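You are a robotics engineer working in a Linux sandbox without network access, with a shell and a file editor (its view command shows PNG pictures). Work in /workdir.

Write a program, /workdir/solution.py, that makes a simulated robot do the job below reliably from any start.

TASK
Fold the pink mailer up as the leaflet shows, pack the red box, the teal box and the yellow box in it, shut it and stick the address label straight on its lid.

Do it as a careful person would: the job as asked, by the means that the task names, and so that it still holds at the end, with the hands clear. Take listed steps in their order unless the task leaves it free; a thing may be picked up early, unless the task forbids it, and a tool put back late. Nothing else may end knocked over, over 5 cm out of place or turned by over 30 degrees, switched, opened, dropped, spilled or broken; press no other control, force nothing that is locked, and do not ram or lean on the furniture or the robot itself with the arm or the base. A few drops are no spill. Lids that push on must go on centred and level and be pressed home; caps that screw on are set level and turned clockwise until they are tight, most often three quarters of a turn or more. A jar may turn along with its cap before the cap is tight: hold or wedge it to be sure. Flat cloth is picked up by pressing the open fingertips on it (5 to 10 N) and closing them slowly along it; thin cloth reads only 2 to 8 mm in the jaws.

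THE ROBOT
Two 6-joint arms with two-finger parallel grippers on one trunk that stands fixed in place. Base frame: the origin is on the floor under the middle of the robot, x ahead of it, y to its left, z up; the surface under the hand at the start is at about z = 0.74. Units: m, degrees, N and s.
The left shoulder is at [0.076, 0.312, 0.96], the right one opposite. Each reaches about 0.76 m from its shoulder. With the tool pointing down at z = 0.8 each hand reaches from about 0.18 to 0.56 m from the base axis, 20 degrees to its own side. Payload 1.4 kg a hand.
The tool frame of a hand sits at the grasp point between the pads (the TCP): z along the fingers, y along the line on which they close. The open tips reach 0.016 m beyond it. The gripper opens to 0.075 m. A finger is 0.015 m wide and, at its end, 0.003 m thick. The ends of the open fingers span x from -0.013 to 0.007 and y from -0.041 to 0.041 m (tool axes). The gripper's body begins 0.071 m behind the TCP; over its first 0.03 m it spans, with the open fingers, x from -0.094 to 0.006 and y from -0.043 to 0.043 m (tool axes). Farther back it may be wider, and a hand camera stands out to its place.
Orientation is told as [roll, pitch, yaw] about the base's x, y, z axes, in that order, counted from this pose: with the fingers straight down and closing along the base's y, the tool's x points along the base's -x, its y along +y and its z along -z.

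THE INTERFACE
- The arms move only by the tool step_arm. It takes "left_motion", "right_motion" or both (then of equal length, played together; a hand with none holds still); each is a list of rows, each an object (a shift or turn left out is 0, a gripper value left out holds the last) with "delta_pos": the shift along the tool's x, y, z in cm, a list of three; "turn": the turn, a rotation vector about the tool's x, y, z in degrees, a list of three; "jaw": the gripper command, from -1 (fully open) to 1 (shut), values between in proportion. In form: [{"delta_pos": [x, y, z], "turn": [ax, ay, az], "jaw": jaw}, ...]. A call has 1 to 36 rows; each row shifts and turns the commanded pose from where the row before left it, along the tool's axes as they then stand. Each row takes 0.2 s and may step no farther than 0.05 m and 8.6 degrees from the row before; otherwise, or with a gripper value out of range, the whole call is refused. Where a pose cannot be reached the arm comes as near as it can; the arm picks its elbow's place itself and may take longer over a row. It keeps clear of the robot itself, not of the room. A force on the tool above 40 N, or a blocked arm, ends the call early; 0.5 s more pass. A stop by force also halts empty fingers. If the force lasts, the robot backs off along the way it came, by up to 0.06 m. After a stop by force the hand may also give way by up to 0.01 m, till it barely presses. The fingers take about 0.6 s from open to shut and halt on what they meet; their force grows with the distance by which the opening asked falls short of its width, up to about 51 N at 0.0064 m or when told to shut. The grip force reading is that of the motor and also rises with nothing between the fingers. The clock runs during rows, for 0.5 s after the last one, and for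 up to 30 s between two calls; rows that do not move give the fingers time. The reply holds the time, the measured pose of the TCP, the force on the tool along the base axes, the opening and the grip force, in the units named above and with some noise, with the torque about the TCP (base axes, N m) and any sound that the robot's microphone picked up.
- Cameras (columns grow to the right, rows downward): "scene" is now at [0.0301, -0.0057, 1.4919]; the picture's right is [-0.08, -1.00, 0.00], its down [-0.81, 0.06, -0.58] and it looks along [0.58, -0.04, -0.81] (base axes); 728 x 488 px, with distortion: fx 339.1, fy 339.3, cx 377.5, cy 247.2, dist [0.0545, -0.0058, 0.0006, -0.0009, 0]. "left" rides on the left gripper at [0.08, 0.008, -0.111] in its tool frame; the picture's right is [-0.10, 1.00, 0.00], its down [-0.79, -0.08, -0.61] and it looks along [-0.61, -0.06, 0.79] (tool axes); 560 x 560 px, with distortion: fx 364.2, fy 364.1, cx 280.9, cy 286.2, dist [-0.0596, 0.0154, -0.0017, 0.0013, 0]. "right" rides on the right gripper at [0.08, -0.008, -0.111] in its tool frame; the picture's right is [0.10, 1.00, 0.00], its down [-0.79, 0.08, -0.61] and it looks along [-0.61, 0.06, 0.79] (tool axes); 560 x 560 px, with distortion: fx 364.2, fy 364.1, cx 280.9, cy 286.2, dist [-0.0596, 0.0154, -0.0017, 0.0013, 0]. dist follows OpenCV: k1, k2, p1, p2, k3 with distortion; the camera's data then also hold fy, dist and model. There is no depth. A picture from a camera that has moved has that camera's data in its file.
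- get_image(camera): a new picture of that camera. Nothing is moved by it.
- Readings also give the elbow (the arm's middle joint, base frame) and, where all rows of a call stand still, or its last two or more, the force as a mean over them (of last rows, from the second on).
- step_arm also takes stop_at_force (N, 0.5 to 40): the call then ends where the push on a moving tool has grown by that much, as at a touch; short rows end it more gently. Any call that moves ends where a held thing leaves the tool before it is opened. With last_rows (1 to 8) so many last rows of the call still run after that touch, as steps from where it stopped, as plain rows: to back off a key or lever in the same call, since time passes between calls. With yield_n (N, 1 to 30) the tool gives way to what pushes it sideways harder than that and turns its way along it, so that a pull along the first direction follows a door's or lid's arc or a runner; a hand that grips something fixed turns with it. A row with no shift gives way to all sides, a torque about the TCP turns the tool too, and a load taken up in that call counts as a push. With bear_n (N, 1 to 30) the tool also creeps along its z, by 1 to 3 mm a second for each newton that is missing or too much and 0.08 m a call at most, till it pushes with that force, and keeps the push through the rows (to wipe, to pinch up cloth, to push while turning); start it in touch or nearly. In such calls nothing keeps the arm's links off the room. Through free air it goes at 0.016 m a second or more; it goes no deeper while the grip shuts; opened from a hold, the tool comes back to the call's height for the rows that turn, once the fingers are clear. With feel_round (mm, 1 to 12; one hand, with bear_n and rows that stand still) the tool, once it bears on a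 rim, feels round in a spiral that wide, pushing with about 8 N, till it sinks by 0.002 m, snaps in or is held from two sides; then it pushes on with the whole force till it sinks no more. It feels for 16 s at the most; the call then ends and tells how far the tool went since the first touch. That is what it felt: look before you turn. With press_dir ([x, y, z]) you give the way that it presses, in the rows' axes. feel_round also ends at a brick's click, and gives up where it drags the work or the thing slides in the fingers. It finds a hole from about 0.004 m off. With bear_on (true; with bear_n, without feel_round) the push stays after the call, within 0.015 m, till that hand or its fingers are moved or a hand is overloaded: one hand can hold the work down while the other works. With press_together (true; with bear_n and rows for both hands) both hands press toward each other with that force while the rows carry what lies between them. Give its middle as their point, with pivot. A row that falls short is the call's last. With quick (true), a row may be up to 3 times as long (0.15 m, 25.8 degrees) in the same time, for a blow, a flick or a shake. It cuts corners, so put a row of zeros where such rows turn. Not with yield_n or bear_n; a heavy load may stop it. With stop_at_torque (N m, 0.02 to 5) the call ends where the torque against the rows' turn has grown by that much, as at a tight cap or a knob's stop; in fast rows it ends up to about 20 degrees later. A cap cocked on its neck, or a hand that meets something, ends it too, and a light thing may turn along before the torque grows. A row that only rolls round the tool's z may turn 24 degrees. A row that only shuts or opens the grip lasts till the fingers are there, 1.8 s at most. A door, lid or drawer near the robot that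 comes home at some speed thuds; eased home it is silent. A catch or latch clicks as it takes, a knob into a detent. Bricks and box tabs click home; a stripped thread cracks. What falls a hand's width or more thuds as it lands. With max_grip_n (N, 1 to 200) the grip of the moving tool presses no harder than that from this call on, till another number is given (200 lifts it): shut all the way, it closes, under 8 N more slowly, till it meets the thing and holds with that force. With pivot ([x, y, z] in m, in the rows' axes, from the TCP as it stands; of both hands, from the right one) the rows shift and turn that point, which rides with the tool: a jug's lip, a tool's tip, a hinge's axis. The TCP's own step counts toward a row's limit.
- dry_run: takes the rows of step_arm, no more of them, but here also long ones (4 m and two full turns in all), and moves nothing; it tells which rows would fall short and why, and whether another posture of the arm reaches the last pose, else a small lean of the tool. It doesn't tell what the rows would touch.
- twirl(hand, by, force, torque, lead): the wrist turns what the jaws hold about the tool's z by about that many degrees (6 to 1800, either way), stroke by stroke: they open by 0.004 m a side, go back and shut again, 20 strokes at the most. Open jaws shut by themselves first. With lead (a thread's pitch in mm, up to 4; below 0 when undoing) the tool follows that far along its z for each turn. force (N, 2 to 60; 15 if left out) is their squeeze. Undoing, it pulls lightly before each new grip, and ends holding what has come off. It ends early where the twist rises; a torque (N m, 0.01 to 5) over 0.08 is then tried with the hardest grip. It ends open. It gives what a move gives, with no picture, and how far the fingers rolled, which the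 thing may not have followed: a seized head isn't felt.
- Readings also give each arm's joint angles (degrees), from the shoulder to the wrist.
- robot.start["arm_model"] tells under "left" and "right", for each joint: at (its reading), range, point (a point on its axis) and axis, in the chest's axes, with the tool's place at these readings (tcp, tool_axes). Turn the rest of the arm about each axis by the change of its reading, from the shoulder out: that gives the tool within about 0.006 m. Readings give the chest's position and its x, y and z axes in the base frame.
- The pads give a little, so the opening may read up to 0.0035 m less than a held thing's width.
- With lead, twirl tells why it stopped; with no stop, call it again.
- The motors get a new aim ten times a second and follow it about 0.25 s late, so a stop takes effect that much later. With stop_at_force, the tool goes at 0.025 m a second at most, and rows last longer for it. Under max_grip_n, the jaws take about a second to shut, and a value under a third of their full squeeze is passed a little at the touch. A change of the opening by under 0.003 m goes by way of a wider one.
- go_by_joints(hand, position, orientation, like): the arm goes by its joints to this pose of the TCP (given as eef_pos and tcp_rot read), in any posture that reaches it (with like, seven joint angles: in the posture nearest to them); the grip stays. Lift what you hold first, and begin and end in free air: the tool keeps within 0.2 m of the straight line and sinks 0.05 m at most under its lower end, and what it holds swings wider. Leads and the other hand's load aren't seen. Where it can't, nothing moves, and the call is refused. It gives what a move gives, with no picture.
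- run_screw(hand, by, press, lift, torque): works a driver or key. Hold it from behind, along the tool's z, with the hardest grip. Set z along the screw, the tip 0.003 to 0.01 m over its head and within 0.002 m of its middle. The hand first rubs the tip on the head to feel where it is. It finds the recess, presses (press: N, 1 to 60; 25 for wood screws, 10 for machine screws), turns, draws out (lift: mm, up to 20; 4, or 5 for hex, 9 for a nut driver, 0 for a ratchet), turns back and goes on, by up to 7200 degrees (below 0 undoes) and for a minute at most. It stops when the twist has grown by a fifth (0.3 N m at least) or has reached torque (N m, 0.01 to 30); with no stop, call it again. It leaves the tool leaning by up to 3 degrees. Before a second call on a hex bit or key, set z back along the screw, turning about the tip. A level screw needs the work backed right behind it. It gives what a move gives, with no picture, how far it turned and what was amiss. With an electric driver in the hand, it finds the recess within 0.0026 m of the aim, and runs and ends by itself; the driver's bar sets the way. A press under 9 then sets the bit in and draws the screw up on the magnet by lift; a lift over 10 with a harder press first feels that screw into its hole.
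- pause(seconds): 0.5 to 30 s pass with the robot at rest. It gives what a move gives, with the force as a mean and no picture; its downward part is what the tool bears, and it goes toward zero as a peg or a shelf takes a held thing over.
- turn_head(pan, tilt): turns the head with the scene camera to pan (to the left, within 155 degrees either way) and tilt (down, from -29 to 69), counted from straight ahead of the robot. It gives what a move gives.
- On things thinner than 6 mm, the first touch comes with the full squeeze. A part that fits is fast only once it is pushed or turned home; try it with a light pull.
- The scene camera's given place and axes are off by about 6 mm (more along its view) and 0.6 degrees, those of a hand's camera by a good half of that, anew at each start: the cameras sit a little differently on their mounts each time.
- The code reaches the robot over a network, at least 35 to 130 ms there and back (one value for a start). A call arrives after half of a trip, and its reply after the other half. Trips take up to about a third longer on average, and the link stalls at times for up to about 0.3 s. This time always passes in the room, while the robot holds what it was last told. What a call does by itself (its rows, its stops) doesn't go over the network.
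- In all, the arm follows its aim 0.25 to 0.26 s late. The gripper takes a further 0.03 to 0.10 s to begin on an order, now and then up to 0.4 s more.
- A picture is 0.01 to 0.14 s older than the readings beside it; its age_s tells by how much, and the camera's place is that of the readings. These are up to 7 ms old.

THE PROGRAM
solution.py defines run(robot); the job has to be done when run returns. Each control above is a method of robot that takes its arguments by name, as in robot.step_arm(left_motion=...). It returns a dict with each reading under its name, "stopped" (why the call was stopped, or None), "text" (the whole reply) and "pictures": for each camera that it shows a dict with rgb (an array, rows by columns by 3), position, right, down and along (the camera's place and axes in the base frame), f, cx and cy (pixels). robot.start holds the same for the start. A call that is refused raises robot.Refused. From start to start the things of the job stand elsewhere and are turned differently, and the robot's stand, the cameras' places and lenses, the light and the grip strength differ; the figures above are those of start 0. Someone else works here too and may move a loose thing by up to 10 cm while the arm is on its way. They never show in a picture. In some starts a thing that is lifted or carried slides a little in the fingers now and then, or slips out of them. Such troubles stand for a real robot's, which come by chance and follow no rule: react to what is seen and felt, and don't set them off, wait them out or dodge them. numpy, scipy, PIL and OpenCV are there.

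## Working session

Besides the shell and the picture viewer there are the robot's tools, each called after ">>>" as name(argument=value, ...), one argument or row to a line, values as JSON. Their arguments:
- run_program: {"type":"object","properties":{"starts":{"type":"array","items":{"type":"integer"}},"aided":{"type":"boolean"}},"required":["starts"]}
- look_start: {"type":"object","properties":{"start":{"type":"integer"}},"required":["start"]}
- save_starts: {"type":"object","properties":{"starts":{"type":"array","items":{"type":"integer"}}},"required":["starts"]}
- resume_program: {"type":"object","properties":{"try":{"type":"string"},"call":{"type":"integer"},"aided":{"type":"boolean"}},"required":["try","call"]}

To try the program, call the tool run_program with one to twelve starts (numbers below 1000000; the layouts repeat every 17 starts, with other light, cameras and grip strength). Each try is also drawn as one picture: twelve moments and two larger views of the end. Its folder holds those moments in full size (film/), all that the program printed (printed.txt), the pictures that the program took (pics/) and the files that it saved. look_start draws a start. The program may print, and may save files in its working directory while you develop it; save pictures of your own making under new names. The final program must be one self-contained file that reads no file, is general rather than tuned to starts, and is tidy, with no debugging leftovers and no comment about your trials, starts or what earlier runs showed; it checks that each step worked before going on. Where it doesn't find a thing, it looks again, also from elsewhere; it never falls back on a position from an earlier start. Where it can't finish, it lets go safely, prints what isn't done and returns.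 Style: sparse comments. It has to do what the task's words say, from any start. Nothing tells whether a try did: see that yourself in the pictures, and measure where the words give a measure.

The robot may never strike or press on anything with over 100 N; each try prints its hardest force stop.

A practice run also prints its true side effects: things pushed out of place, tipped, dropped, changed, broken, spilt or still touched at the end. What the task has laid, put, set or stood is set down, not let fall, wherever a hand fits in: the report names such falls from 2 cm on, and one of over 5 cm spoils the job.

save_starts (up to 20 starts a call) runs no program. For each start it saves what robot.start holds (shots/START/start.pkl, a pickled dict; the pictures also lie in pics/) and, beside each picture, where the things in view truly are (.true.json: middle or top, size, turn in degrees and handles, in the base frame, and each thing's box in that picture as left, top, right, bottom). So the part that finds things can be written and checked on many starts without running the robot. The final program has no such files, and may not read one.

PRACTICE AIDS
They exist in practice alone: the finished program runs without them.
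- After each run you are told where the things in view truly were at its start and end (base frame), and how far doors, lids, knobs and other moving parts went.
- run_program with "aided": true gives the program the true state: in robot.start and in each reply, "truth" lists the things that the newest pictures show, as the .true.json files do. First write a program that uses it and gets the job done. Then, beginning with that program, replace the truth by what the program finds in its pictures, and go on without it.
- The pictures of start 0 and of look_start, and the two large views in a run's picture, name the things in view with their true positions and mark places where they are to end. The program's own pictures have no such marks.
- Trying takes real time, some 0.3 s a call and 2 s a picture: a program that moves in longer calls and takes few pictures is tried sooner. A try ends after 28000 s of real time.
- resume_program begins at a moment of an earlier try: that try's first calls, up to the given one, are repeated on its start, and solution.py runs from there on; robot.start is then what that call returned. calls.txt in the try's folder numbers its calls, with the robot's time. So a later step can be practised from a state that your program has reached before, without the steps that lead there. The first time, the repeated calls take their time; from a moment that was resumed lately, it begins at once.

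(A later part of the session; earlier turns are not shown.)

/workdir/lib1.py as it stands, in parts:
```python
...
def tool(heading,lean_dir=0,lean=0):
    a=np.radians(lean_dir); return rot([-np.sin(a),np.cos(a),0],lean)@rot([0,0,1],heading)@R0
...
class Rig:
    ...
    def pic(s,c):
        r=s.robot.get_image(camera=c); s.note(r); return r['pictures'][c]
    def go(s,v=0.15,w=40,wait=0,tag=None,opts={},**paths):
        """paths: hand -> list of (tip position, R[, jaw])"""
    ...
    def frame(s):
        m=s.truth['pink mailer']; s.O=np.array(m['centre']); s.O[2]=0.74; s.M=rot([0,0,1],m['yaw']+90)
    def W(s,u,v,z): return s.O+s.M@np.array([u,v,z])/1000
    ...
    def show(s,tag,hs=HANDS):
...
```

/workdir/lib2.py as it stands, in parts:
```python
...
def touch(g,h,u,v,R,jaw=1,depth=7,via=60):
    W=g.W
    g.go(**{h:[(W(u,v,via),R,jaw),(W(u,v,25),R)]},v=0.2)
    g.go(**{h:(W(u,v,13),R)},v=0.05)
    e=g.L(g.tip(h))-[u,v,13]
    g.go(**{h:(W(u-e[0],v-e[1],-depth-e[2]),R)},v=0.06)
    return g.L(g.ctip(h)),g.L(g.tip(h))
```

>>> resume_program(
  try="022_start5",
  call=48,
  aided=true,
)

```text
start 5: the program ran to its end; ended at 76 s after 22 calls; force stops 0; side effects: gift mailer is still touched; picture: runs/023_start5/film.png
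truly, at the start (base frame, m): pink mailer middle [0.427, -0.176, 0.741], turned -110.0 degrees; red box middle [0.524, 0.158, 0.759], turned -91.0 degrees; pink mailer inside top [0.431, -0.178, 0.742], turned -110.0 degrees; teal box middle [0.439, 0.16, 0.76], turned -91.0 degrees; yellow box middle [0.354, 0.161, 0.759], turned -91.0 degrees; address label middle [0.467, -0.48, 0.815], turned -98.0 degrees; pink mailer right front ear middle [0.308, -0.253, 0.741], turned to -0.0 degrees (shut 90.0, open 0.0); pink mailer right outer wall middle [0.385, -0.291, 0.741], turned to -0.0 degrees (shut 90.0, open 0.0); pink mailer front wall middle [0.345, -0.147, 0.741], turned to 0.0 degrees (shut 90.0, open 0.0); pink mailer right wall top middle [0.374, -0.322, 0.741], turned to 0.0 degrees (shut 90.0, open 0.0); purple gift board middle [0.439, 0.16, 0.745], turned -91.0 degrees; pink mailer right inner wall middle [0.362, -0.353, 0.741], turned to 0.0 degrees (shut 90.0, open 0.0); pink mailer left front ear middle [0.385, -0.041, 0.741], turned to -0.0 degrees (shut 90.0, open 0.0); pink mailer right back ear middle [0.468, -0.312, 0.741], turned to 0.0 degrees (shut 90.0, open 0.0); pink mailer back wall middle [0.509, -0.206, 0.741], turned to -0.0 degrees (shut 90.0, open 0.0); pink mailer left inner wall middle [0.491, 0.0, 0.741], turned to 0.0 degrees (shut 90.0, open 0.0)
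truly, at the end (base frame, m): pink mailer middle [0.391, -0.07, 0.741], turned -176.0 degrees; red box middle [0.524, 0.158, 0.759], turned -91.0 degrees; pink mailer inside top [0.391, -0.074, 0.742], turned -176.0 degrees; teal box middle [0.439, 0.16, 0.76], turned -91.0 degrees; yellow box middle [0.354, 0.161, 0.759], turned -91.0 degrees; address label middle [0.467, -0.48, 0.815], turned -98.0 degrees; pink mailer front wall middle [0.384, 0.017, 0.741], turned to 0.5 degrees (shut 90.0, open 0.0); pink mailer lid middle [0.397, -0.162, 0.852], turned to -1.6 degrees (shut 90.0, open 0.0); pink mailer tuck flap middle [0.399, -0.189, 0.93], turned to -1.4 degrees (shut 90.0, open 0.0); pink mailer back wall middle [0.395, -0.135, 0.771], turned to 72.7 degrees (shut 90.0, open 0.0); pink mailer right lid wing middle [0.291, -0.169, 0.853], turned to 0.4 degrees (shut 90.0, open 0.0); pink mailer right front ear middle [0.272, 0.008, 0.741], turned to 0.4 degrees (shut 90.0, open 0.0); pink mailer left front ear middle [0.497, 0.023, 0.741], turned to 0.3 degrees (shut 90.0, open 0.0); pink mailer right outer wall middle [0.269, -0.078, 0.741], turned to 0.0 degrees (shut 90.0, open 0.0); pink mailer left outer wall middle [0.512, -0.061, 0.741], turned to 0.1 degrees (shut 90.0, open 0.0); pink mailer left lid wing middle [0.503, -0.155, 0.853], turned to 0.1 degrees (shut 90.0, open 0.0)
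truly, parts that move: pink mailer right front ear turns from 90 (shut) to 0 (open) degrees: -0 at the start, -0 to 0.4 on the way, 0.4 at the end; pink mailer right outer wall turns from 90 (shut) to 0 (open) degrees: -0 at the start, -0 to 0.3 on the way, 0 at the end; pink mailer front wall turns from 90 (shut) to 0 (open) degrees: 0 at the start, 0 to 0.6 on the way, 0.5 at the end; pink mailer right wall top turns from 90 (shut) to 0 (open) degrees: 0 at the start, 0 to 0.1 on the way, 0.1 at the end; pink mailer right inner wall turns from 90 (shut) to 0 (open) degrees: 0 at the start, 0 to 0 on the way, 0 at the end; pink mailer left front ear turns from 90 (shut) to 0 (open) degrees: -0 at the start, -0 to 0.3 on the way, 0.3 at the end; pink mailer right back ear turns from 90 (shut) to 0 (open) degrees: 0 at the start, -26.3 to 0.3 on the way, -10.2 at the end; pink mailer back wall turns from 90 (shut) to 0 (open) degrees: -0 at the start, -0 to 149.9 on the way, 72.7 at the end
resumed 59.7 59.7
down  r c[250 -3 15] m[250.6 0.5 20.4] e[1 1 0] F[0.4 -0.1 0.5] | M[2 0 1] -176/0 LID39 TF1
arc  r c[200 -3 5] m[204.3 1.6 10.4] e[1 -1 0] F[0.9 -0.8 1.5] | M[2 0 1] -176/0 LID41 TF1
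arc  r c[150 -3 3] m[153.8 0.9 7. ] e[1 -1 0] F[0.5 1.7 -0.3] | M[2 0 1] -176/0 BW1 LID51 TF1
arc  r c[115 -3 3] m[117.9 -4.9 -2.1] e[0 -1 0] F[0.8 -0.6 -0.5] | M[2 0 1] -176/0 BW3 LID62 TF1
arc  r c[92 -3 6] m[115.5 -3.6 -2.1] e[0 -3 -1] F[12.3 -0.7 4.1] | M[2 0 1] -176/0 BW3 LID65 TF1
arc  r c[80 -3 25] m[115.1 -2.9 5.5] e[0 -7 -1] F[12.1 1.1 0. ] | M[2 0 1] -176/0 BW9 LID66 TF1
arc  r c[60 -3 42] m[105.6 -0.4 25.5] e[0 -9 -1] F[12.6 -0.9 4.7] | M[-1 1 1] -176/0 BW29 FW1 LID53 TF1
arc  r c[35 -3 48] m[50.2 -3.1 43.2] e[0 -4 0] F[2.4 -2.1 0.8] | M[-1 2 1] -176/0 BW94 FW1 LID38
   >> arc ['the left forearm leant on something, up to 7 N']
arc  r c[5 -3 40] m[24.1 -3.8 35.6] e[0 -4 0] F[3.4 -1.4 0.9] | M[-1 2 1] -176/0 BW129 FW1 LID-12
arc  r c[-15 -3 22] m[11.8 -4. 28.5] e[0 -4 -1] F[7.4 -2.1 3.9] | M[-1 2 1] -176/0 BW144 LBE-11 LID-31 RBE-11
arc  r c[-18 -3 8] m[9.4 -4.1 24.9] e[-1 -4 0] F[7.4 -1.6 8.2] | M[-1 2 1] -176/0 BW149 LBE-24 LID-36 RBE-24
back  r c[150 -3 80] m[147.6 -7.1 72.9] e[-1 0 0] F[0.3 -1.7 -0.5] | M[-1 2 1] -176/0 BW73 LID-2 RBE-10 TF-1
```

```bash
cd /workdir; cat > body.py <<'EOF'
def run(robot):
    g=Rig(robot); g.pic('scene'); g.frame(); W=g.W; M=g.M
    g.go(left=[(W(-42,0,30),None),(W(-125,0,50),M@tool(90))],right=[(W(170,0,130),M@tool(90,0,20)),(W(190,0,240),M@tool(90,0,15))],v=0.2)
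    g.go(left=[(W(-150,0,60),M@tool(90,180,10))],right=[(W(40,0,245),M@tool(90,-90,20))],v=0.2,tag='over')
    touch(g,'right',24,0,M@tool(90,0,10),depth=30,via=100); g.show('hold',['right'])
    h='left'; R=lambda l:M@tool(90,180,l)
    c,m=touch(g,h,-131,25,R(0),depth=2,via=40); g.show('land',[h]); v=c[1]
    g.go(left=[(W(-105,v,m[2]-3),R(1)),(W(-80,v,m[2]-4),R(5))],v=0.05,tag='push')
    g.go(left=[(W(-80,v,28),R(5)),(W(-72,v,50),R(5))],v=0.08,tag='up')
    g.pic('scene')
    g.go(left=[(W(-115,v,40),R(10)),(W(-135,v,25),R(20)),(W(-130,v,0),R(25))],v=0.1,tag='away')
    for u,z,l in ((-95,10,30),(-65,35,35),(-30,45,40),(5,35,42),(12,10,42),(10,-10,42),(8,-25,42)):
        g.go(left=[(W(u,v,z),R(l))],v=0.1,tag='arc')
    g.pic('scene')
    g.go(left=[(W(-10,v,35),R(40)),(W(-70,v,60),R(30)),(W(-110,v,80),R(20))],v=0.1,tag='back')
    g.pic('scene')
EOF
./mk 023; tail -2 runs/023_start5/calls.txt
```

```text
22:57:06
69 75.9 s get_image
70 76.0 s get_image
```

>>> resume_program(
  try="023_start5",
  call=70,
  aided=true,
)

```text
start 5: the program ran to its end; ended at 101 s after 23 calls; force stops 0; side effects: gift mailer is still touched; gift mailer lid is still touched; picture: runs/024_start5/film.png
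truly, at the start (base frame, m): pink mailer middle [0.427, -0.176, 0.741], turned -110.0 degrees; red box middle [0.524, 0.158, 0.759], turned -91.0 degrees; pink mailer inside top [0.431, -0.178, 0.742], turned -110.0 degrees; teal box middle [0.439, 0.16, 0.76], turned -91.0 degrees; yellow box middle [0.354, 0.161, 0.759], turned -91.0 degrees; address label middle [0.467, -0.48, 0.815], turned -98.0 degrees; pink mailer right front ear middle [0.308, -0.253, 0.741], turned to -0.0 degrees (shut 90.0, open 0.0); pink mailer right outer wall middle [0.385, -0.291, 0.741], turned to -0.0 degrees (shut 90.0, open 0.0); pink mailer front wall middle [0.345, -0.147, 0.741], turned to 0.0 degrees (shut 90.0, open 0.0); pink mailer right wall top middle [0.374, -0.322, 0.741], turned to 0.0 degrees (shut 90.0, open 0.0); purple gift board middle [0.439, 0.16, 0.745], turned -91.0 degrees; pink mailer right inner wall middle [0.362, -0.353, 0.741], turned to 0.0 degrees (shut 90.0, open 0.0); pink mailer left front ear middle [0.385, -0.041, 0.741], turned to -0.0 degrees (shut 90.0, open 0.0); pink mailer right back ear middle [0.468, -0.312, 0.741], turned to 0.0 degrees (shut 90.0, open 0.0); pink mailer back wall middle [0.509, -0.206, 0.741], turned to -0.0 degrees (shut 90.0, open 0.0); pink mailer left inner wall middle [0.491, 0.0, 0.741], turned to 0.0 degrees (shut 90.0, open 0.0)
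truly, at the end (base frame, m): pink mailer middle [0.39, -0.069, 0.741], turned -176.0 degrees; red box middle [0.524, 0.158, 0.759], turned -91.0 degrees; pink mailer inside top [0.391, -0.073, 0.742], turned -176.0 degrees; teal box middle [0.439, 0.16, 0.76], turned -91.0 degrees; yellow box middle [0.354, 0.161, 0.759], turned -91.0 degrees; pink mailer back wall middle [0.395, -0.136, 0.77], turned to 68.6 degrees (shut 90.0, open 0.0); pink mailer front wall middle [0.384, 0.017, 0.741], turned to 0.7 degrees (shut 90.0, open 0.0); pink mailer lid middle [0.397, -0.169, 0.849], turned to -2.0 degrees (shut 90.0, open 0.0); pink mailer right back ear middle [0.283, -0.148, 0.767], turned to -10.0 degrees (shut 90.0, open 0.0); pink mailer left back ear middle [0.508, -0.131, 0.767], turned to -10.1 degrees (shut 90.0, open 0.0); pink mailer right outer wall middle [0.269, -0.078, 0.741], turned to 0.0 degrees (shut 90.0, open 0.0); pink mailer left outer wall middle [0.512, -0.06, 0.741], turned to 0.1 degrees (shut 90.0, open 0.0); pink mailer left front ear middle [0.497, 0.024, 0.741], turned to 0.3 degrees (shut 90.0, open 0.0); purple gift board middle [0.439, 0.16, 0.745], turned -91.0 degrees; pink mailer right wall top middle [0.235, -0.08, 0.741], turned to 0.2 degrees (shut 90.0, open 0.0); pink mailer right lid wing middle [0.292, -0.177, 0.85], turned to 0.4 degrees (shut 90.0, open 0.0)
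truly, parts that move: pink mailer right front ear turns from 90 (shut) to 0 (open) degrees: -0 at the start, -0 to 0.4 on the way, 0.4 at the end; pink mailer right outer wall turns from 90 (shut) to 0 (open) degrees: -0 at the start, -0 to 0.3 on the way, 0 at the end; pink mailer front wall turns from 90 (shut) to 0 (open) degrees: 0 at the start, 0 to 0.7 on the way, 0.7 at the end; pink mailer right wall top turns from 90 (shut) to 0 (open) degrees: 0 at the start, 0 to 0.2 on the way, 0.2 at the end; pink mailer right inner wall turns from 90 (shut) to 0 (open) degrees: 0 at the start, 0 to 0 on the way, 0 at the end; pink mailer left front ear turns from 90 (shut) to 0 (open) degrees: -0 at the start, -0 to 0.3 on the way, 0.3 at the end; pink mailer right back ear turns from 90 (shut) to 0 (open) degrees: 0 at the start, -26.3 to 0.3 on the way, -10 at the end; pink mailer back wall turns from 90 (shut) to 0 (open) degrees: -0 at the start, -0 to 149.9 on the way, 68.6 at the end
resumed 75.9 76.0
over  l c[-150 0 60] m[-150.7 -0.2 62.7] e[-1 1 0] F[1. 1.4 0.2] r c[40 0 245] m[39.8 -1.8 239.3] e[-1 0 0] F[0.7 -0. 1.1] | M[-1 -1 1] -176/0 LID-2 TF-1
hold  r c[27 -4 -36] m[21.7 0.9 -0.4] e[0 1 0] F[1.6 -0.7 14. ] | M[-1 -1 1] -176/0 BW70 LBE-10 LID-2 RBE-10
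land  l c[-132 24 -16] m[-130.2 25.7 0.3] e[0 -1 0] F[0.2 1.2 5.3] | M[-1 -1 1] -176/0 BW69 LBE-10 LID-2 RBE-10
push  l c[-80 24 -4] m[-85.7 23.6 6.7] e[0 1 0] F[-0.8 -1.5 0.3] | M[-1 -1 1] -176/0 BW69 FW1 LBE-10 LID-2 RBE-10
up   l c[-72 24 50] m[-76.9 24.2 45. ] e[0 1 0] F[0.7 -0.1 -0.3] | M[-1 -1 1] -176/0 BW69 FW1 LBE-10 LID-2 RBE-10
away  l c[-130 24 0] m[-126.2 27.1 14.9] e[1 0 0] F[0.5 0.3 0.5] | M[-1 -1 1] -176/0 BW69 FW1 LBE-10 LID-2 RBE-10
arc  l c[-95 24 10] m[-98.2 23.3 19.1] e[0 1 0] F[-1. -1.9 1.2] | M[-1 -1 1] -176/0 BW69 FW1 LBE-10 LID-2 RBE-10
arc  l c[-65 24 35] m[-71.9 16.9 30.9] e[-1 2 0] F[-0.3 -1.1 -0.1] | M[-1 -1 1] -176/0 BW69 FW1 LBE-10 LID-2 RBE-10
arc  l c[-30 24 45] m[-32.6 23.1 53.1] e[0 1 0] F[-0.9 -1.8 0.2] | M[-1 -1 1] -176/0 BW69 FW1 LBE-10 LID-2 RBE-10
arc  l c[5 24 35] m[1.6 22.4 44.6] e[0 1 0] F[-1. -0.4 1.1] | M[-1 -1 1] -176/0 BW69 FW1 LBE-10 LID-2 RBE-10
arc  l c[12 24 10] m[9.4 23. 19.2] e[0 0 0] F[-1.3 -2.2 0.7] | M[-1 -1 1] -176/0 BW69 FW1 LBE-10 LID-2 RBE-10
arc  l c[10 24 -10] m[9.1 25. 3.7] e[0 0 0] F[-1.5 -1.5 1.4] | M[-1 -1 1] -176/0 BW69 FW1 LBE-10 LID-2 RBE-10
arc  l c[ 8 24 -25] m[13.9 24.5 3. ] e[0 -2 -1] F[-2.3 -1.3 4.4] | M[-1 -1 1] -176/0 BW69 FW1 LBE-10 LID-2 RBE-10
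back  l c[-110 24 80] m[-107.2 19.5 78.7] e[-1 0 0] F[1. 1. -0.2] | M[-1 -1 1] -176/0 BW69 FW1 LBE-10 LID-2 RBE-10
```

```bash
cd /workdir; ls; cat lib0.py lib1.py lib2.py; echo ------; cat body.py; cat mk
```

```text
body.py
dry.py
geo.py
kin.py
lib0.py
lib1.py
lib2.py
mk
pics
runs
sheet.py
shots
solution.py
start0
state.pkl
t.py
tmp
import numpy as np, cv2, pickle
from scipy.spatial.transform import Rotation as Rot
np.set_printoptions(precision=4,suppress=True,linewidth=200)
R0=np.diag([-1.,1,-1])
def rpy2R(a): return Rot.from_euler('xyz',a,degrees=True).as_matrix()@R0
def R2rpy(R): return Rot.from_matrix(R@R0).as_euler('xyz',degrees=True)
def ik(h,p,R):
    b=np.array([0.06,0.3 if h=='left' else -0.3,0.96]); W=p-R@np.array([0.044,0,0.1662])-b
    a=np.arctan2(W[1],W[0]); u=np.array([np.cos(a),np.sin(a),0]); n=np.array([-np.sin(a),np.cos(a),0])
    z=R[:,2]; side=np.arcsin(np.clip(z@n,-1,1)); ph=np.arctan2(-z[2],z@u)
    a5=np.sin(ph)*u+np.cos(ph)*np.array([0,0,1.])
    r=W@u-0.02-0.0741*np.cos(ph); hh=W[2]+0.0741*np.sin(ph)
    L1,L2=0.264,np.hypot(0.245,0.06); d=np.hypot(r,hh)
    c=(L1*L1+d*d-L2*L2)/(2*L1*d)
    if abs(c)>1: return None
    q2=np.pi/2-np.arctan2(hh,r)-np.arccos(c)
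    e=np.array([r-L1*np.sin(q2),hh-L1*np.cos(q2)])
    fp=np.arctan2(0.06,0.245)-np.arctan2(e[1],e[0])
    q3=np.pi/2+fp-q2; q4=ph-fp
    y0=np.cross(z,-a5); roll=np.arctan2(R[:,0]@y0,R[:,0]@-a5)
    s=1 if h=='right' else -1
    return np.degrees([s*a,q2,q3,q4,np.pi/2-s*side,s*roll])
LO=np.array([-148,-88,2,-88,2,-118.]);HI=np.array([173,118,175,88,178,118.])
def margin(h,p,R):
    q=ik(h,np.array(p,float),R)
    return -99 if q is None else min((q-LO).min(),(HI-q).min())
def camK(c): return np.array([[c['f'],0,c['cx']],[0,c.get('fy',c['f']),c['cy']],[0,0,1.]]),np.array(c['dist'],float)
def camR(c): return np.array([c['right'],c['down'],c['along']],float).T
def rays(c,uv):
    K,D=camK(c); n=cv2.undistortPoints(np.array(uv,float).reshape(-1,1,2),K,D).reshape(-1,2)
    return np.c_[n,np.ones(len(n))]@camR(c).T
def onz(c,uv,z):
    d=rays(c,uv); o=np.array(c['position']); return o+d*((z-o[2])/d[:,2])[:,None]
def proj(c,P):
    K,D=camK(c); X=(np.array(P,float).reshape(-1,3)-c['position'])@camR(c)
    x,y=X[:,0]/X[:,2],X[:,1]/X[:,2]; r=x*x+y*y; k=1+D[0]*r+D[1]*r*r+D[4]*r**3
    return np.c_[K[0,0]*(x*k+2*D[2]*x*y+D[3]*(r+2*x*x))+K[0,2],K[1,1]*(y*k+D[2]*(r+2*y*y)+2*D[3]*x*y)+K[1,2]]
def loadpic(path):
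    import json
    c=json.load(open(path+'.json')); c['rgb']=cv2.imread(path+'.png')[:,:,::-1].copy(); c['position']=np.array(c['position']); return c
def plane_view(c,O,U,V,ur,vr,res):
    us=np.arange(ur[1],ur[0],-res); vs=np.arange(vr[1],vr[0],-res)
    P=O+us[:,None,None]*U+vs[None,:,None]*V
    uv=proj(c,P.reshape(-1,3)).reshape(len(us),len(vs),2).astype(np.float32)
    return cv2.remap(c['rgb'],uv[...,0],uv[...,1],cv2.INTER_CUBIC)
HANDS=('left','right')
TIP=np.array([-0.003,0,0.016])
def rot(axis,deg): return Rot.from_rotvec(np.array(axis,float)/np.linalg.norm(axis)*np.radians(deg)).as_matrix()
def aim(z,y):
    z=np.array(z,float); z/=np.linalg.norm(z); y=np.array(y,float); y=y-z*(y@z); y/=np.linalg.norm(y)
    return np.array([np.cross(y,z),y,z]).T
def tool(heading,lean_dir=0,lean=0):
    a=np.radians(lean_dir); return rot([-np.sin(a),np.cos(a),0],lean)@rot([0,0,1],heading)@R0
def pad(side,w=0.075): return TIP+[0,side*w/2,0]
class Rig:
    def __init__(s,robot):
        s.robot=robot; s.r=robot.start; s.cmd={}; s.jaw={}; s.truth={}; s.T={h:TIP for h in HANDS}
        s.note(robot.start)
        for h in HANDS: s.cmd[h]=s.pose(h); s.jaw[h]=1-2*s.r[h+'_grip_width']/0.075
        s.O=np.zeros(3); s.M=np.eye(3); s.saved={}
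        if 'STATE' in globals():
            st=pickle.loads(STATE); k=min(st,key=lambda t:abs(t-s.r['clock'])); s.cmd,s.jaw,s.T,s.O,s.M=st[k]; print('resumed',k,s.r['clock'])
    def save(s):
        s.saved[s.r['clock']]=(dict(s.cmd),dict(s.jaw),dict(s.T),s.O.copy(),s.M.copy()); pickle.dump(s.saved,open('state.pkl','wb'))
    def wait(s,t): s.r=s.robot.pause(seconds=t); s.note(s.r); s.save()
    def a(s,n): return s.truth[n]['now']
    def note(s,r):
        for t in r.get('truth',[]): s.truth[t['name'].replace('pink mailer ','')]=dict(t)
        s.fresh=[t['name'].replace('pink mailer ','') for t in r.get('truth',[])]
    def pose(s,h): return np.array(s.r[h+'_eef_pos']),rpy2R(s.r[h+'_tcp_rot'])
    def tip(s,h):
        p,R=s.pose(h); return p+R@s.T[h]
    def force(s,h): return np.array(s.r[h+'_wrist_force'])
    def pic(s,c):
        r=s.robot.get_image(camera=c); s.note(r); return r['pictures'][c]
    def go(s,v=0.15,w=40,wait=0,tag=None,opts={},**paths):
        """paths: hand -> list of (tip position, R[, jaw])"""
        seq={}
        for h,pts in paths.items():
            if isinstance(pts,tuple): pts=[pts]
            T=s.T[h]; p0,Ra=s.cmd[h]; t0=p0+Ra@T; j0=s.jaw[h]; out=[]
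            for pt in pts:
                t1=t0 if pt[0] is None else np.array(pt[0],float); Rb=Ra if pt[1] is None else pt[1]; j1=pt[2] if len(pt)>2 else j0
                rv=Rot.from_matrix(Ra.T@Rb).as_rotvec()
                n=int(max(1,np.ceil(np.linalg.norm(t1-t0)/min(0.045,v*0.2)-1e-6),np.ceil(np.degrees(np.linalg.norm(rv))/min(8.4,w*0.2)-1e-6)))
                for i in range(1,n+1):
                    R=Ra@Rot.from_rotvec(rv*i/n).as_matrix(); out.append((t0+(t1-t0)*i/n-R@T,R,j0+(j1-j0)*i/n))
                t0,Ra,j0=t1,Rb,j1
            m=min(margin(h,p,R) for p,R,_ in out)
            if m<1: print('!! margin',h,round(m),tag)
            seq[h]=out
        n=max(len(o) for o in seq.values())+wait
        for h in seq: seq[h]+=[seq[h][-1]]*(n-len(seq[h]))
        for a in range(0,n,36):
            kw={}
            for h in seq:
                p0,Ra=s.cmd[h]; rows=[]
                for p,R,j in seq[h][a:a+36]:
                    rows.append({'delta_pos':[float(x) for x in Ra.T@(p-p0)*100],'turn':[float(x) for x in Rot.from_matrix(Ra.T@R).as_rotvec(degrees=True)],'jaw':float(np.clip(j,-1,1))})
                    p0,Ra=p,R
                kw[h+'_motion']=rows; s.cmd[h]=(p0,Ra); s.jaw[h]=j
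            s.r=s.robot.step_arm(**kw,**opts); s.note(s.r)
            if s.r['stopped']:
                print('STOP',tag,s.r['stopped'])
                for h in seq: s.cmd[h]=s.pose(h)
                break
            s.extra(tag)
        s.save()
        if tag is not None: s.show(tag,list(seq))
        return s.r
    def extra(s,tag=None):
        known=('clock','left_','right_','chest','head pan','left joints allow','right joints allow')
        x=[l for l in s.r['text'].split('\n') if not l.startswith(known)]
        if x: print('   >>',tag,x)
    def ctip(s,h): return s.cmd[h][0]+s.cmd[h][1]@s.T[h]
    def angles(s):
        sh=lambda n:''.join(w[0] for w in n.split()).upper() if n!='lid' else 'LID'
        return ' '.join(f"{sh(n)}{s.truth[n]['now']:.0f}" for n in sorted(s.fresh) if 'now' in s.truth[n] and abs(s.truth[n]['now'])>0.5)
    def frame(s):
        m=s.truth['pink mailer']; s.O=np.array(m['centre']); s.O[2]=0.74; s.M=rot([0,0,1],m['yaw']+90)
    def W(s,u,v,z): return s.O+s.M@np.array([u,v,z])/1000
    def L(s,p): return s.M.T@(p-s.O)*1000
    def show(s,tag,hs=HANDS):
        o=f'{tag:10s}'
        for h in hs:
            e=Rot.from_matrix(s.pose(h)[1]@s.cmd[h][1].T).as_rotvec(degrees=True)@s.M
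            o+=f" {h[0]} c{np.round(s.L(s.ctip(h))).astype(int)} m{np.round(s.L(s.tip(h)),1)} e{np.round(e).astype(int)} F{np.round(s.force(h)@s.M,1)}"
        m=s.truth.get('pink mailer')
        if m: o+=f" | M{np.round(s.L(np.array(m['centre']))).astype(int)} {m['yaw']:.0f}/{m['tilt']:.0f} "+s.angles()
        print(o.replace('[ ','[').replace('  ',' ').replace('  ',' '))
BASE={'left':np.array([0.06,0.3]),'right':np.array([0.06,-0.3])}
Z=np.array([0,0,1.])
HALF=[(-117.5,0),(-117.5,88.5),(-115.5,113),(-100,138.5),(-57,138.5),(-57,152.8),(-53,157.5),(-51,218.5),(51,218.5),(53,157.5),(57,152.8),(57,138.5),(100,138.5),(115.5,113),(165,136),(203,136),(222,82.7),(265,78),(283.5,60),(283.5,0)]
OUTLINE=np.array(HALF+[(u,-v) for u,v in HALF[::-1]])/1000
def R2(a): a=np.radians(a); return np.array([[np.cos(a),-np.sin(a)],[np.sin(a),np.cos(a)]])
def wrap(a): return (a+180)%360-180
def reach_tool(h,p,heading=0):
    d=BASE[h]-p[:2]; r=np.linalg.norm(d)
    return tool(heading,np.degrees(np.arctan2(d[1],d[0])),np.interp(r,[0.44,0.52,0.59,0.65],[0,15,30,45]))
def settle(g,tol=0.002,n=2,axes=np.eye(3),**goals):
    for i in range(n):
        e={h:axes@(p-g.tip(h)) for h,p in goals.items()}
        if max(np.linalg.norm(x) for x in e.values())<tol: break
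        g.go(**{h:(g.ctip(h)+e[h],None) for h in e},v=0.06)
def slide_path(p0,p1,shape,n=24):
    mid=lambda a:(lambda q:(q.max(0)+q.min(0))/2)(shape@R2(a).T)
    da=wrap(p1[2]-p0[2]); c0,c1=p0[:2]+mid(p0[2]),p1[:2]+mid(p1[2])
    return np.array([[*(c0+(c1-c0)*t-mid(p0[2]+da*t)),p0[2]+da*t] for t in np.linspace(0,1,n+1)])
def spots():
    out=[(u,v) for u in (-35,0,35) for v in (-190,-125,-60,0,60,125,190)]
    flat=[(u,v) for u in (-88,88) for v in (-60,0,60)]+[(u,v) for u in (145,200) for v in (-55,0,55)]+[(185,110),(185,-110),(255,-50),(255,0),(255,50)]
    return np.array(out+flat)/1000
def drag(g,path,S):
    P=np.array([S@R2(a).T+[x,y] for x,y,a in path])
    r={h:np.linalg.norm(P-BASE[h],axis=2) for h in HANDS}
    ok={h:(r[h]<0.56)&(r[h]>0.22)&(P[...,0]>g.xmin) for h in HANDS}
    d=P[:,:,None]-P[:,None]
    good=np.cumprod(ok['left'][:,:,None]&ok['right'][:,None]&(d[...,1]>0.16)&(np.linalg.norm(d,axis=3)>0.2),axis=0)
    far=(good*(np.maximum(r['left']-0.44,0)[:,:,None]+np.maximum(r['right']-0.44,0)[:,None])).max(0)
    score=good.sum(0)-far*20+np.minimum(np.linalg.norm(d[0],axis=2),0.3)*5
    i,j=np.unravel_index(score.argmax(),score.shape); n=good[:,i,j].sum()
    print('drag',S[i],S[j],n,len(path),far[i,j])
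    Q={'left':P[:n,i],'right':P[:n,j]}; at=lambda p,z:np.array([*p[:2],0.74+z])
    for h in HANDS: g.T[h]=TIP
    g.go(**{h:[(at(g.ctip(h),max(0.07,g.ctip(h)[2]-0.74)),None,1),(at(Q[h][0],0.07),reach_tool(h,Q[h][0])),(at(Q[h][0],0.015),None)] for h in HANDS},v=0.2)
    e={h:at(Q[h][0],0.015)-g.tip(h) for h in HANDS}
    g.go(**{h:(at(Q[h][0],-0.008)+e[h],None) for h in HANDS},v=0.06,tag='press')
    m0={h:g.tip(h) for h in HANDS}; c0={h:g.ctip(h) for h in HANDS}
    step=max(1,int(n*0.012/max(np.linalg.norm(np.diff(Q[h],axis=0),axis=1).sum() for h in HANDS)))
    ks=list(range(step,n-1,step))+[n-1]
    g.go(**{h:[(c0[h]+[*(Q[h][k]-Q[h][0]),0],reach_tool(h,Q[h][k])) for k in ks] for h in HANDS},v=0.15,tag='dragged')
    settle(g,axes=np.diag([1,1,0]),tol=0.004,**{h:m0[h]+[*(Q[h][-1]-Q[h][0]),0] for h in HANDS}); g.show('settled')
    g.go(**{h:[(at(g.tip(h),g.ctip(h)[2]-0.74),None),(at(g.tip(h),0.02),None),(at(g.tip(h),0.07),None)] for h in HANDS},v=0.15,tag='lifted')
def mpose(g):
    m=g.truth['pink mailer']; return np.array([*m['centre'][:2],wrap(m['yaw']+90)])
def place(g,goal,shape=OUTLINE,S=None):
    for i in range(5):
        p=mpose(g); print('pose',p)
        if np.linalg.norm(p[:2]-goal[:2])<0.015 and abs(wrap(p[2]-goal[2]))<6: break
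        drag(g,slide_path(p,np.array(goal),shape),spots() if S is None else S)
    g.frame()
def quiet(g): g.robot.turn_head(pan=150,tilt=0)
def touch(g,h,u,v,R,jaw=1,depth=7,via=60):
    W=g.W
    g.go(**{h:[(W(u,v,via),R,jaw),(W(u,v,25),R)]},v=0.2)
    g.go(**{h:(W(u,v,13),R)},v=0.05)
    e=g.L(g.tip(h))-[u,v,13]
    g.go(**{h:(W(u-e[0],v-e[1],-depth-e[2]),R)},v=0.06)
    return g.L(g.ctip(h)),g.L(g.tip(h))
------
def run(robot):
    g=Rig(robot); g.pic('scene'); g.frame(); W=g.W; M=g.M
    g.go(left=[(W(-42,0,30),None),(W(-125,0,50),M@tool(90))],right=[(W(170,0,130),M@tool(90,0,20)),(W(190,0,240),M@tool(90,0,15))],v=0.2)
    g.go(left=[(W(-150,0,60),M@tool(90,180,10))],right=[(W(40,0,245),M@tool(90,-90,20))],v=0.2,tag='over')
    touch(g,'right',24,0,M@tool(90,0,10),depth=30,via=100); g.show('hold',['right'])
    h='left'; R=lambda l:M@tool(90,180,l)
    c,m=touch(g,h,-131,25,R(0),depth=2,via=40); g.show('land',[h]); v=c[1]
    g.go(left=[(W(-105,v,m[2]-3),R(1)),(W(-80,v,m[2]-4),R(5))],v=0.05,tag='push')
    g.go(left=[(W(-80,v,28),R(5)),(W(-72,v,50),R(5))],v=0.08,tag='up')
    g.pic('scene')
    g.go(left=[(W(-115,v,40),R(10)),(W(-135,v,25),R(20)),(W(-130,v,0),R(25))],v=0.1,tag='away')
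    for u,z,l in ((-95,10,30),(-65,35,35),(-30,45,40),(5,35,42),(12,10,42),(10,-10,42),(8,-25,42)):
        g.go(left=[(W(u,v,z),R(l))],v=0.1,tag='arc')
    g.pic('scene')
    g.go(left=[(W(-10,v,35),R(40)),(W(-70,v,60),R(30)),(W(-110,v,80),R(20))],v=0.1,tag='back')
    g.pic('scene')
#!/bin/sh
cd /workdir; cat lib0.py lib1.py lib2.py body.py > solution.py
if [ -n "$1" ]; then python3 -c "
import glob;print('STATE=',open(glob.glob('runs/$1_*/state.pkl')[0],'rb').read())" >> solution.py; fi; date +%T
```

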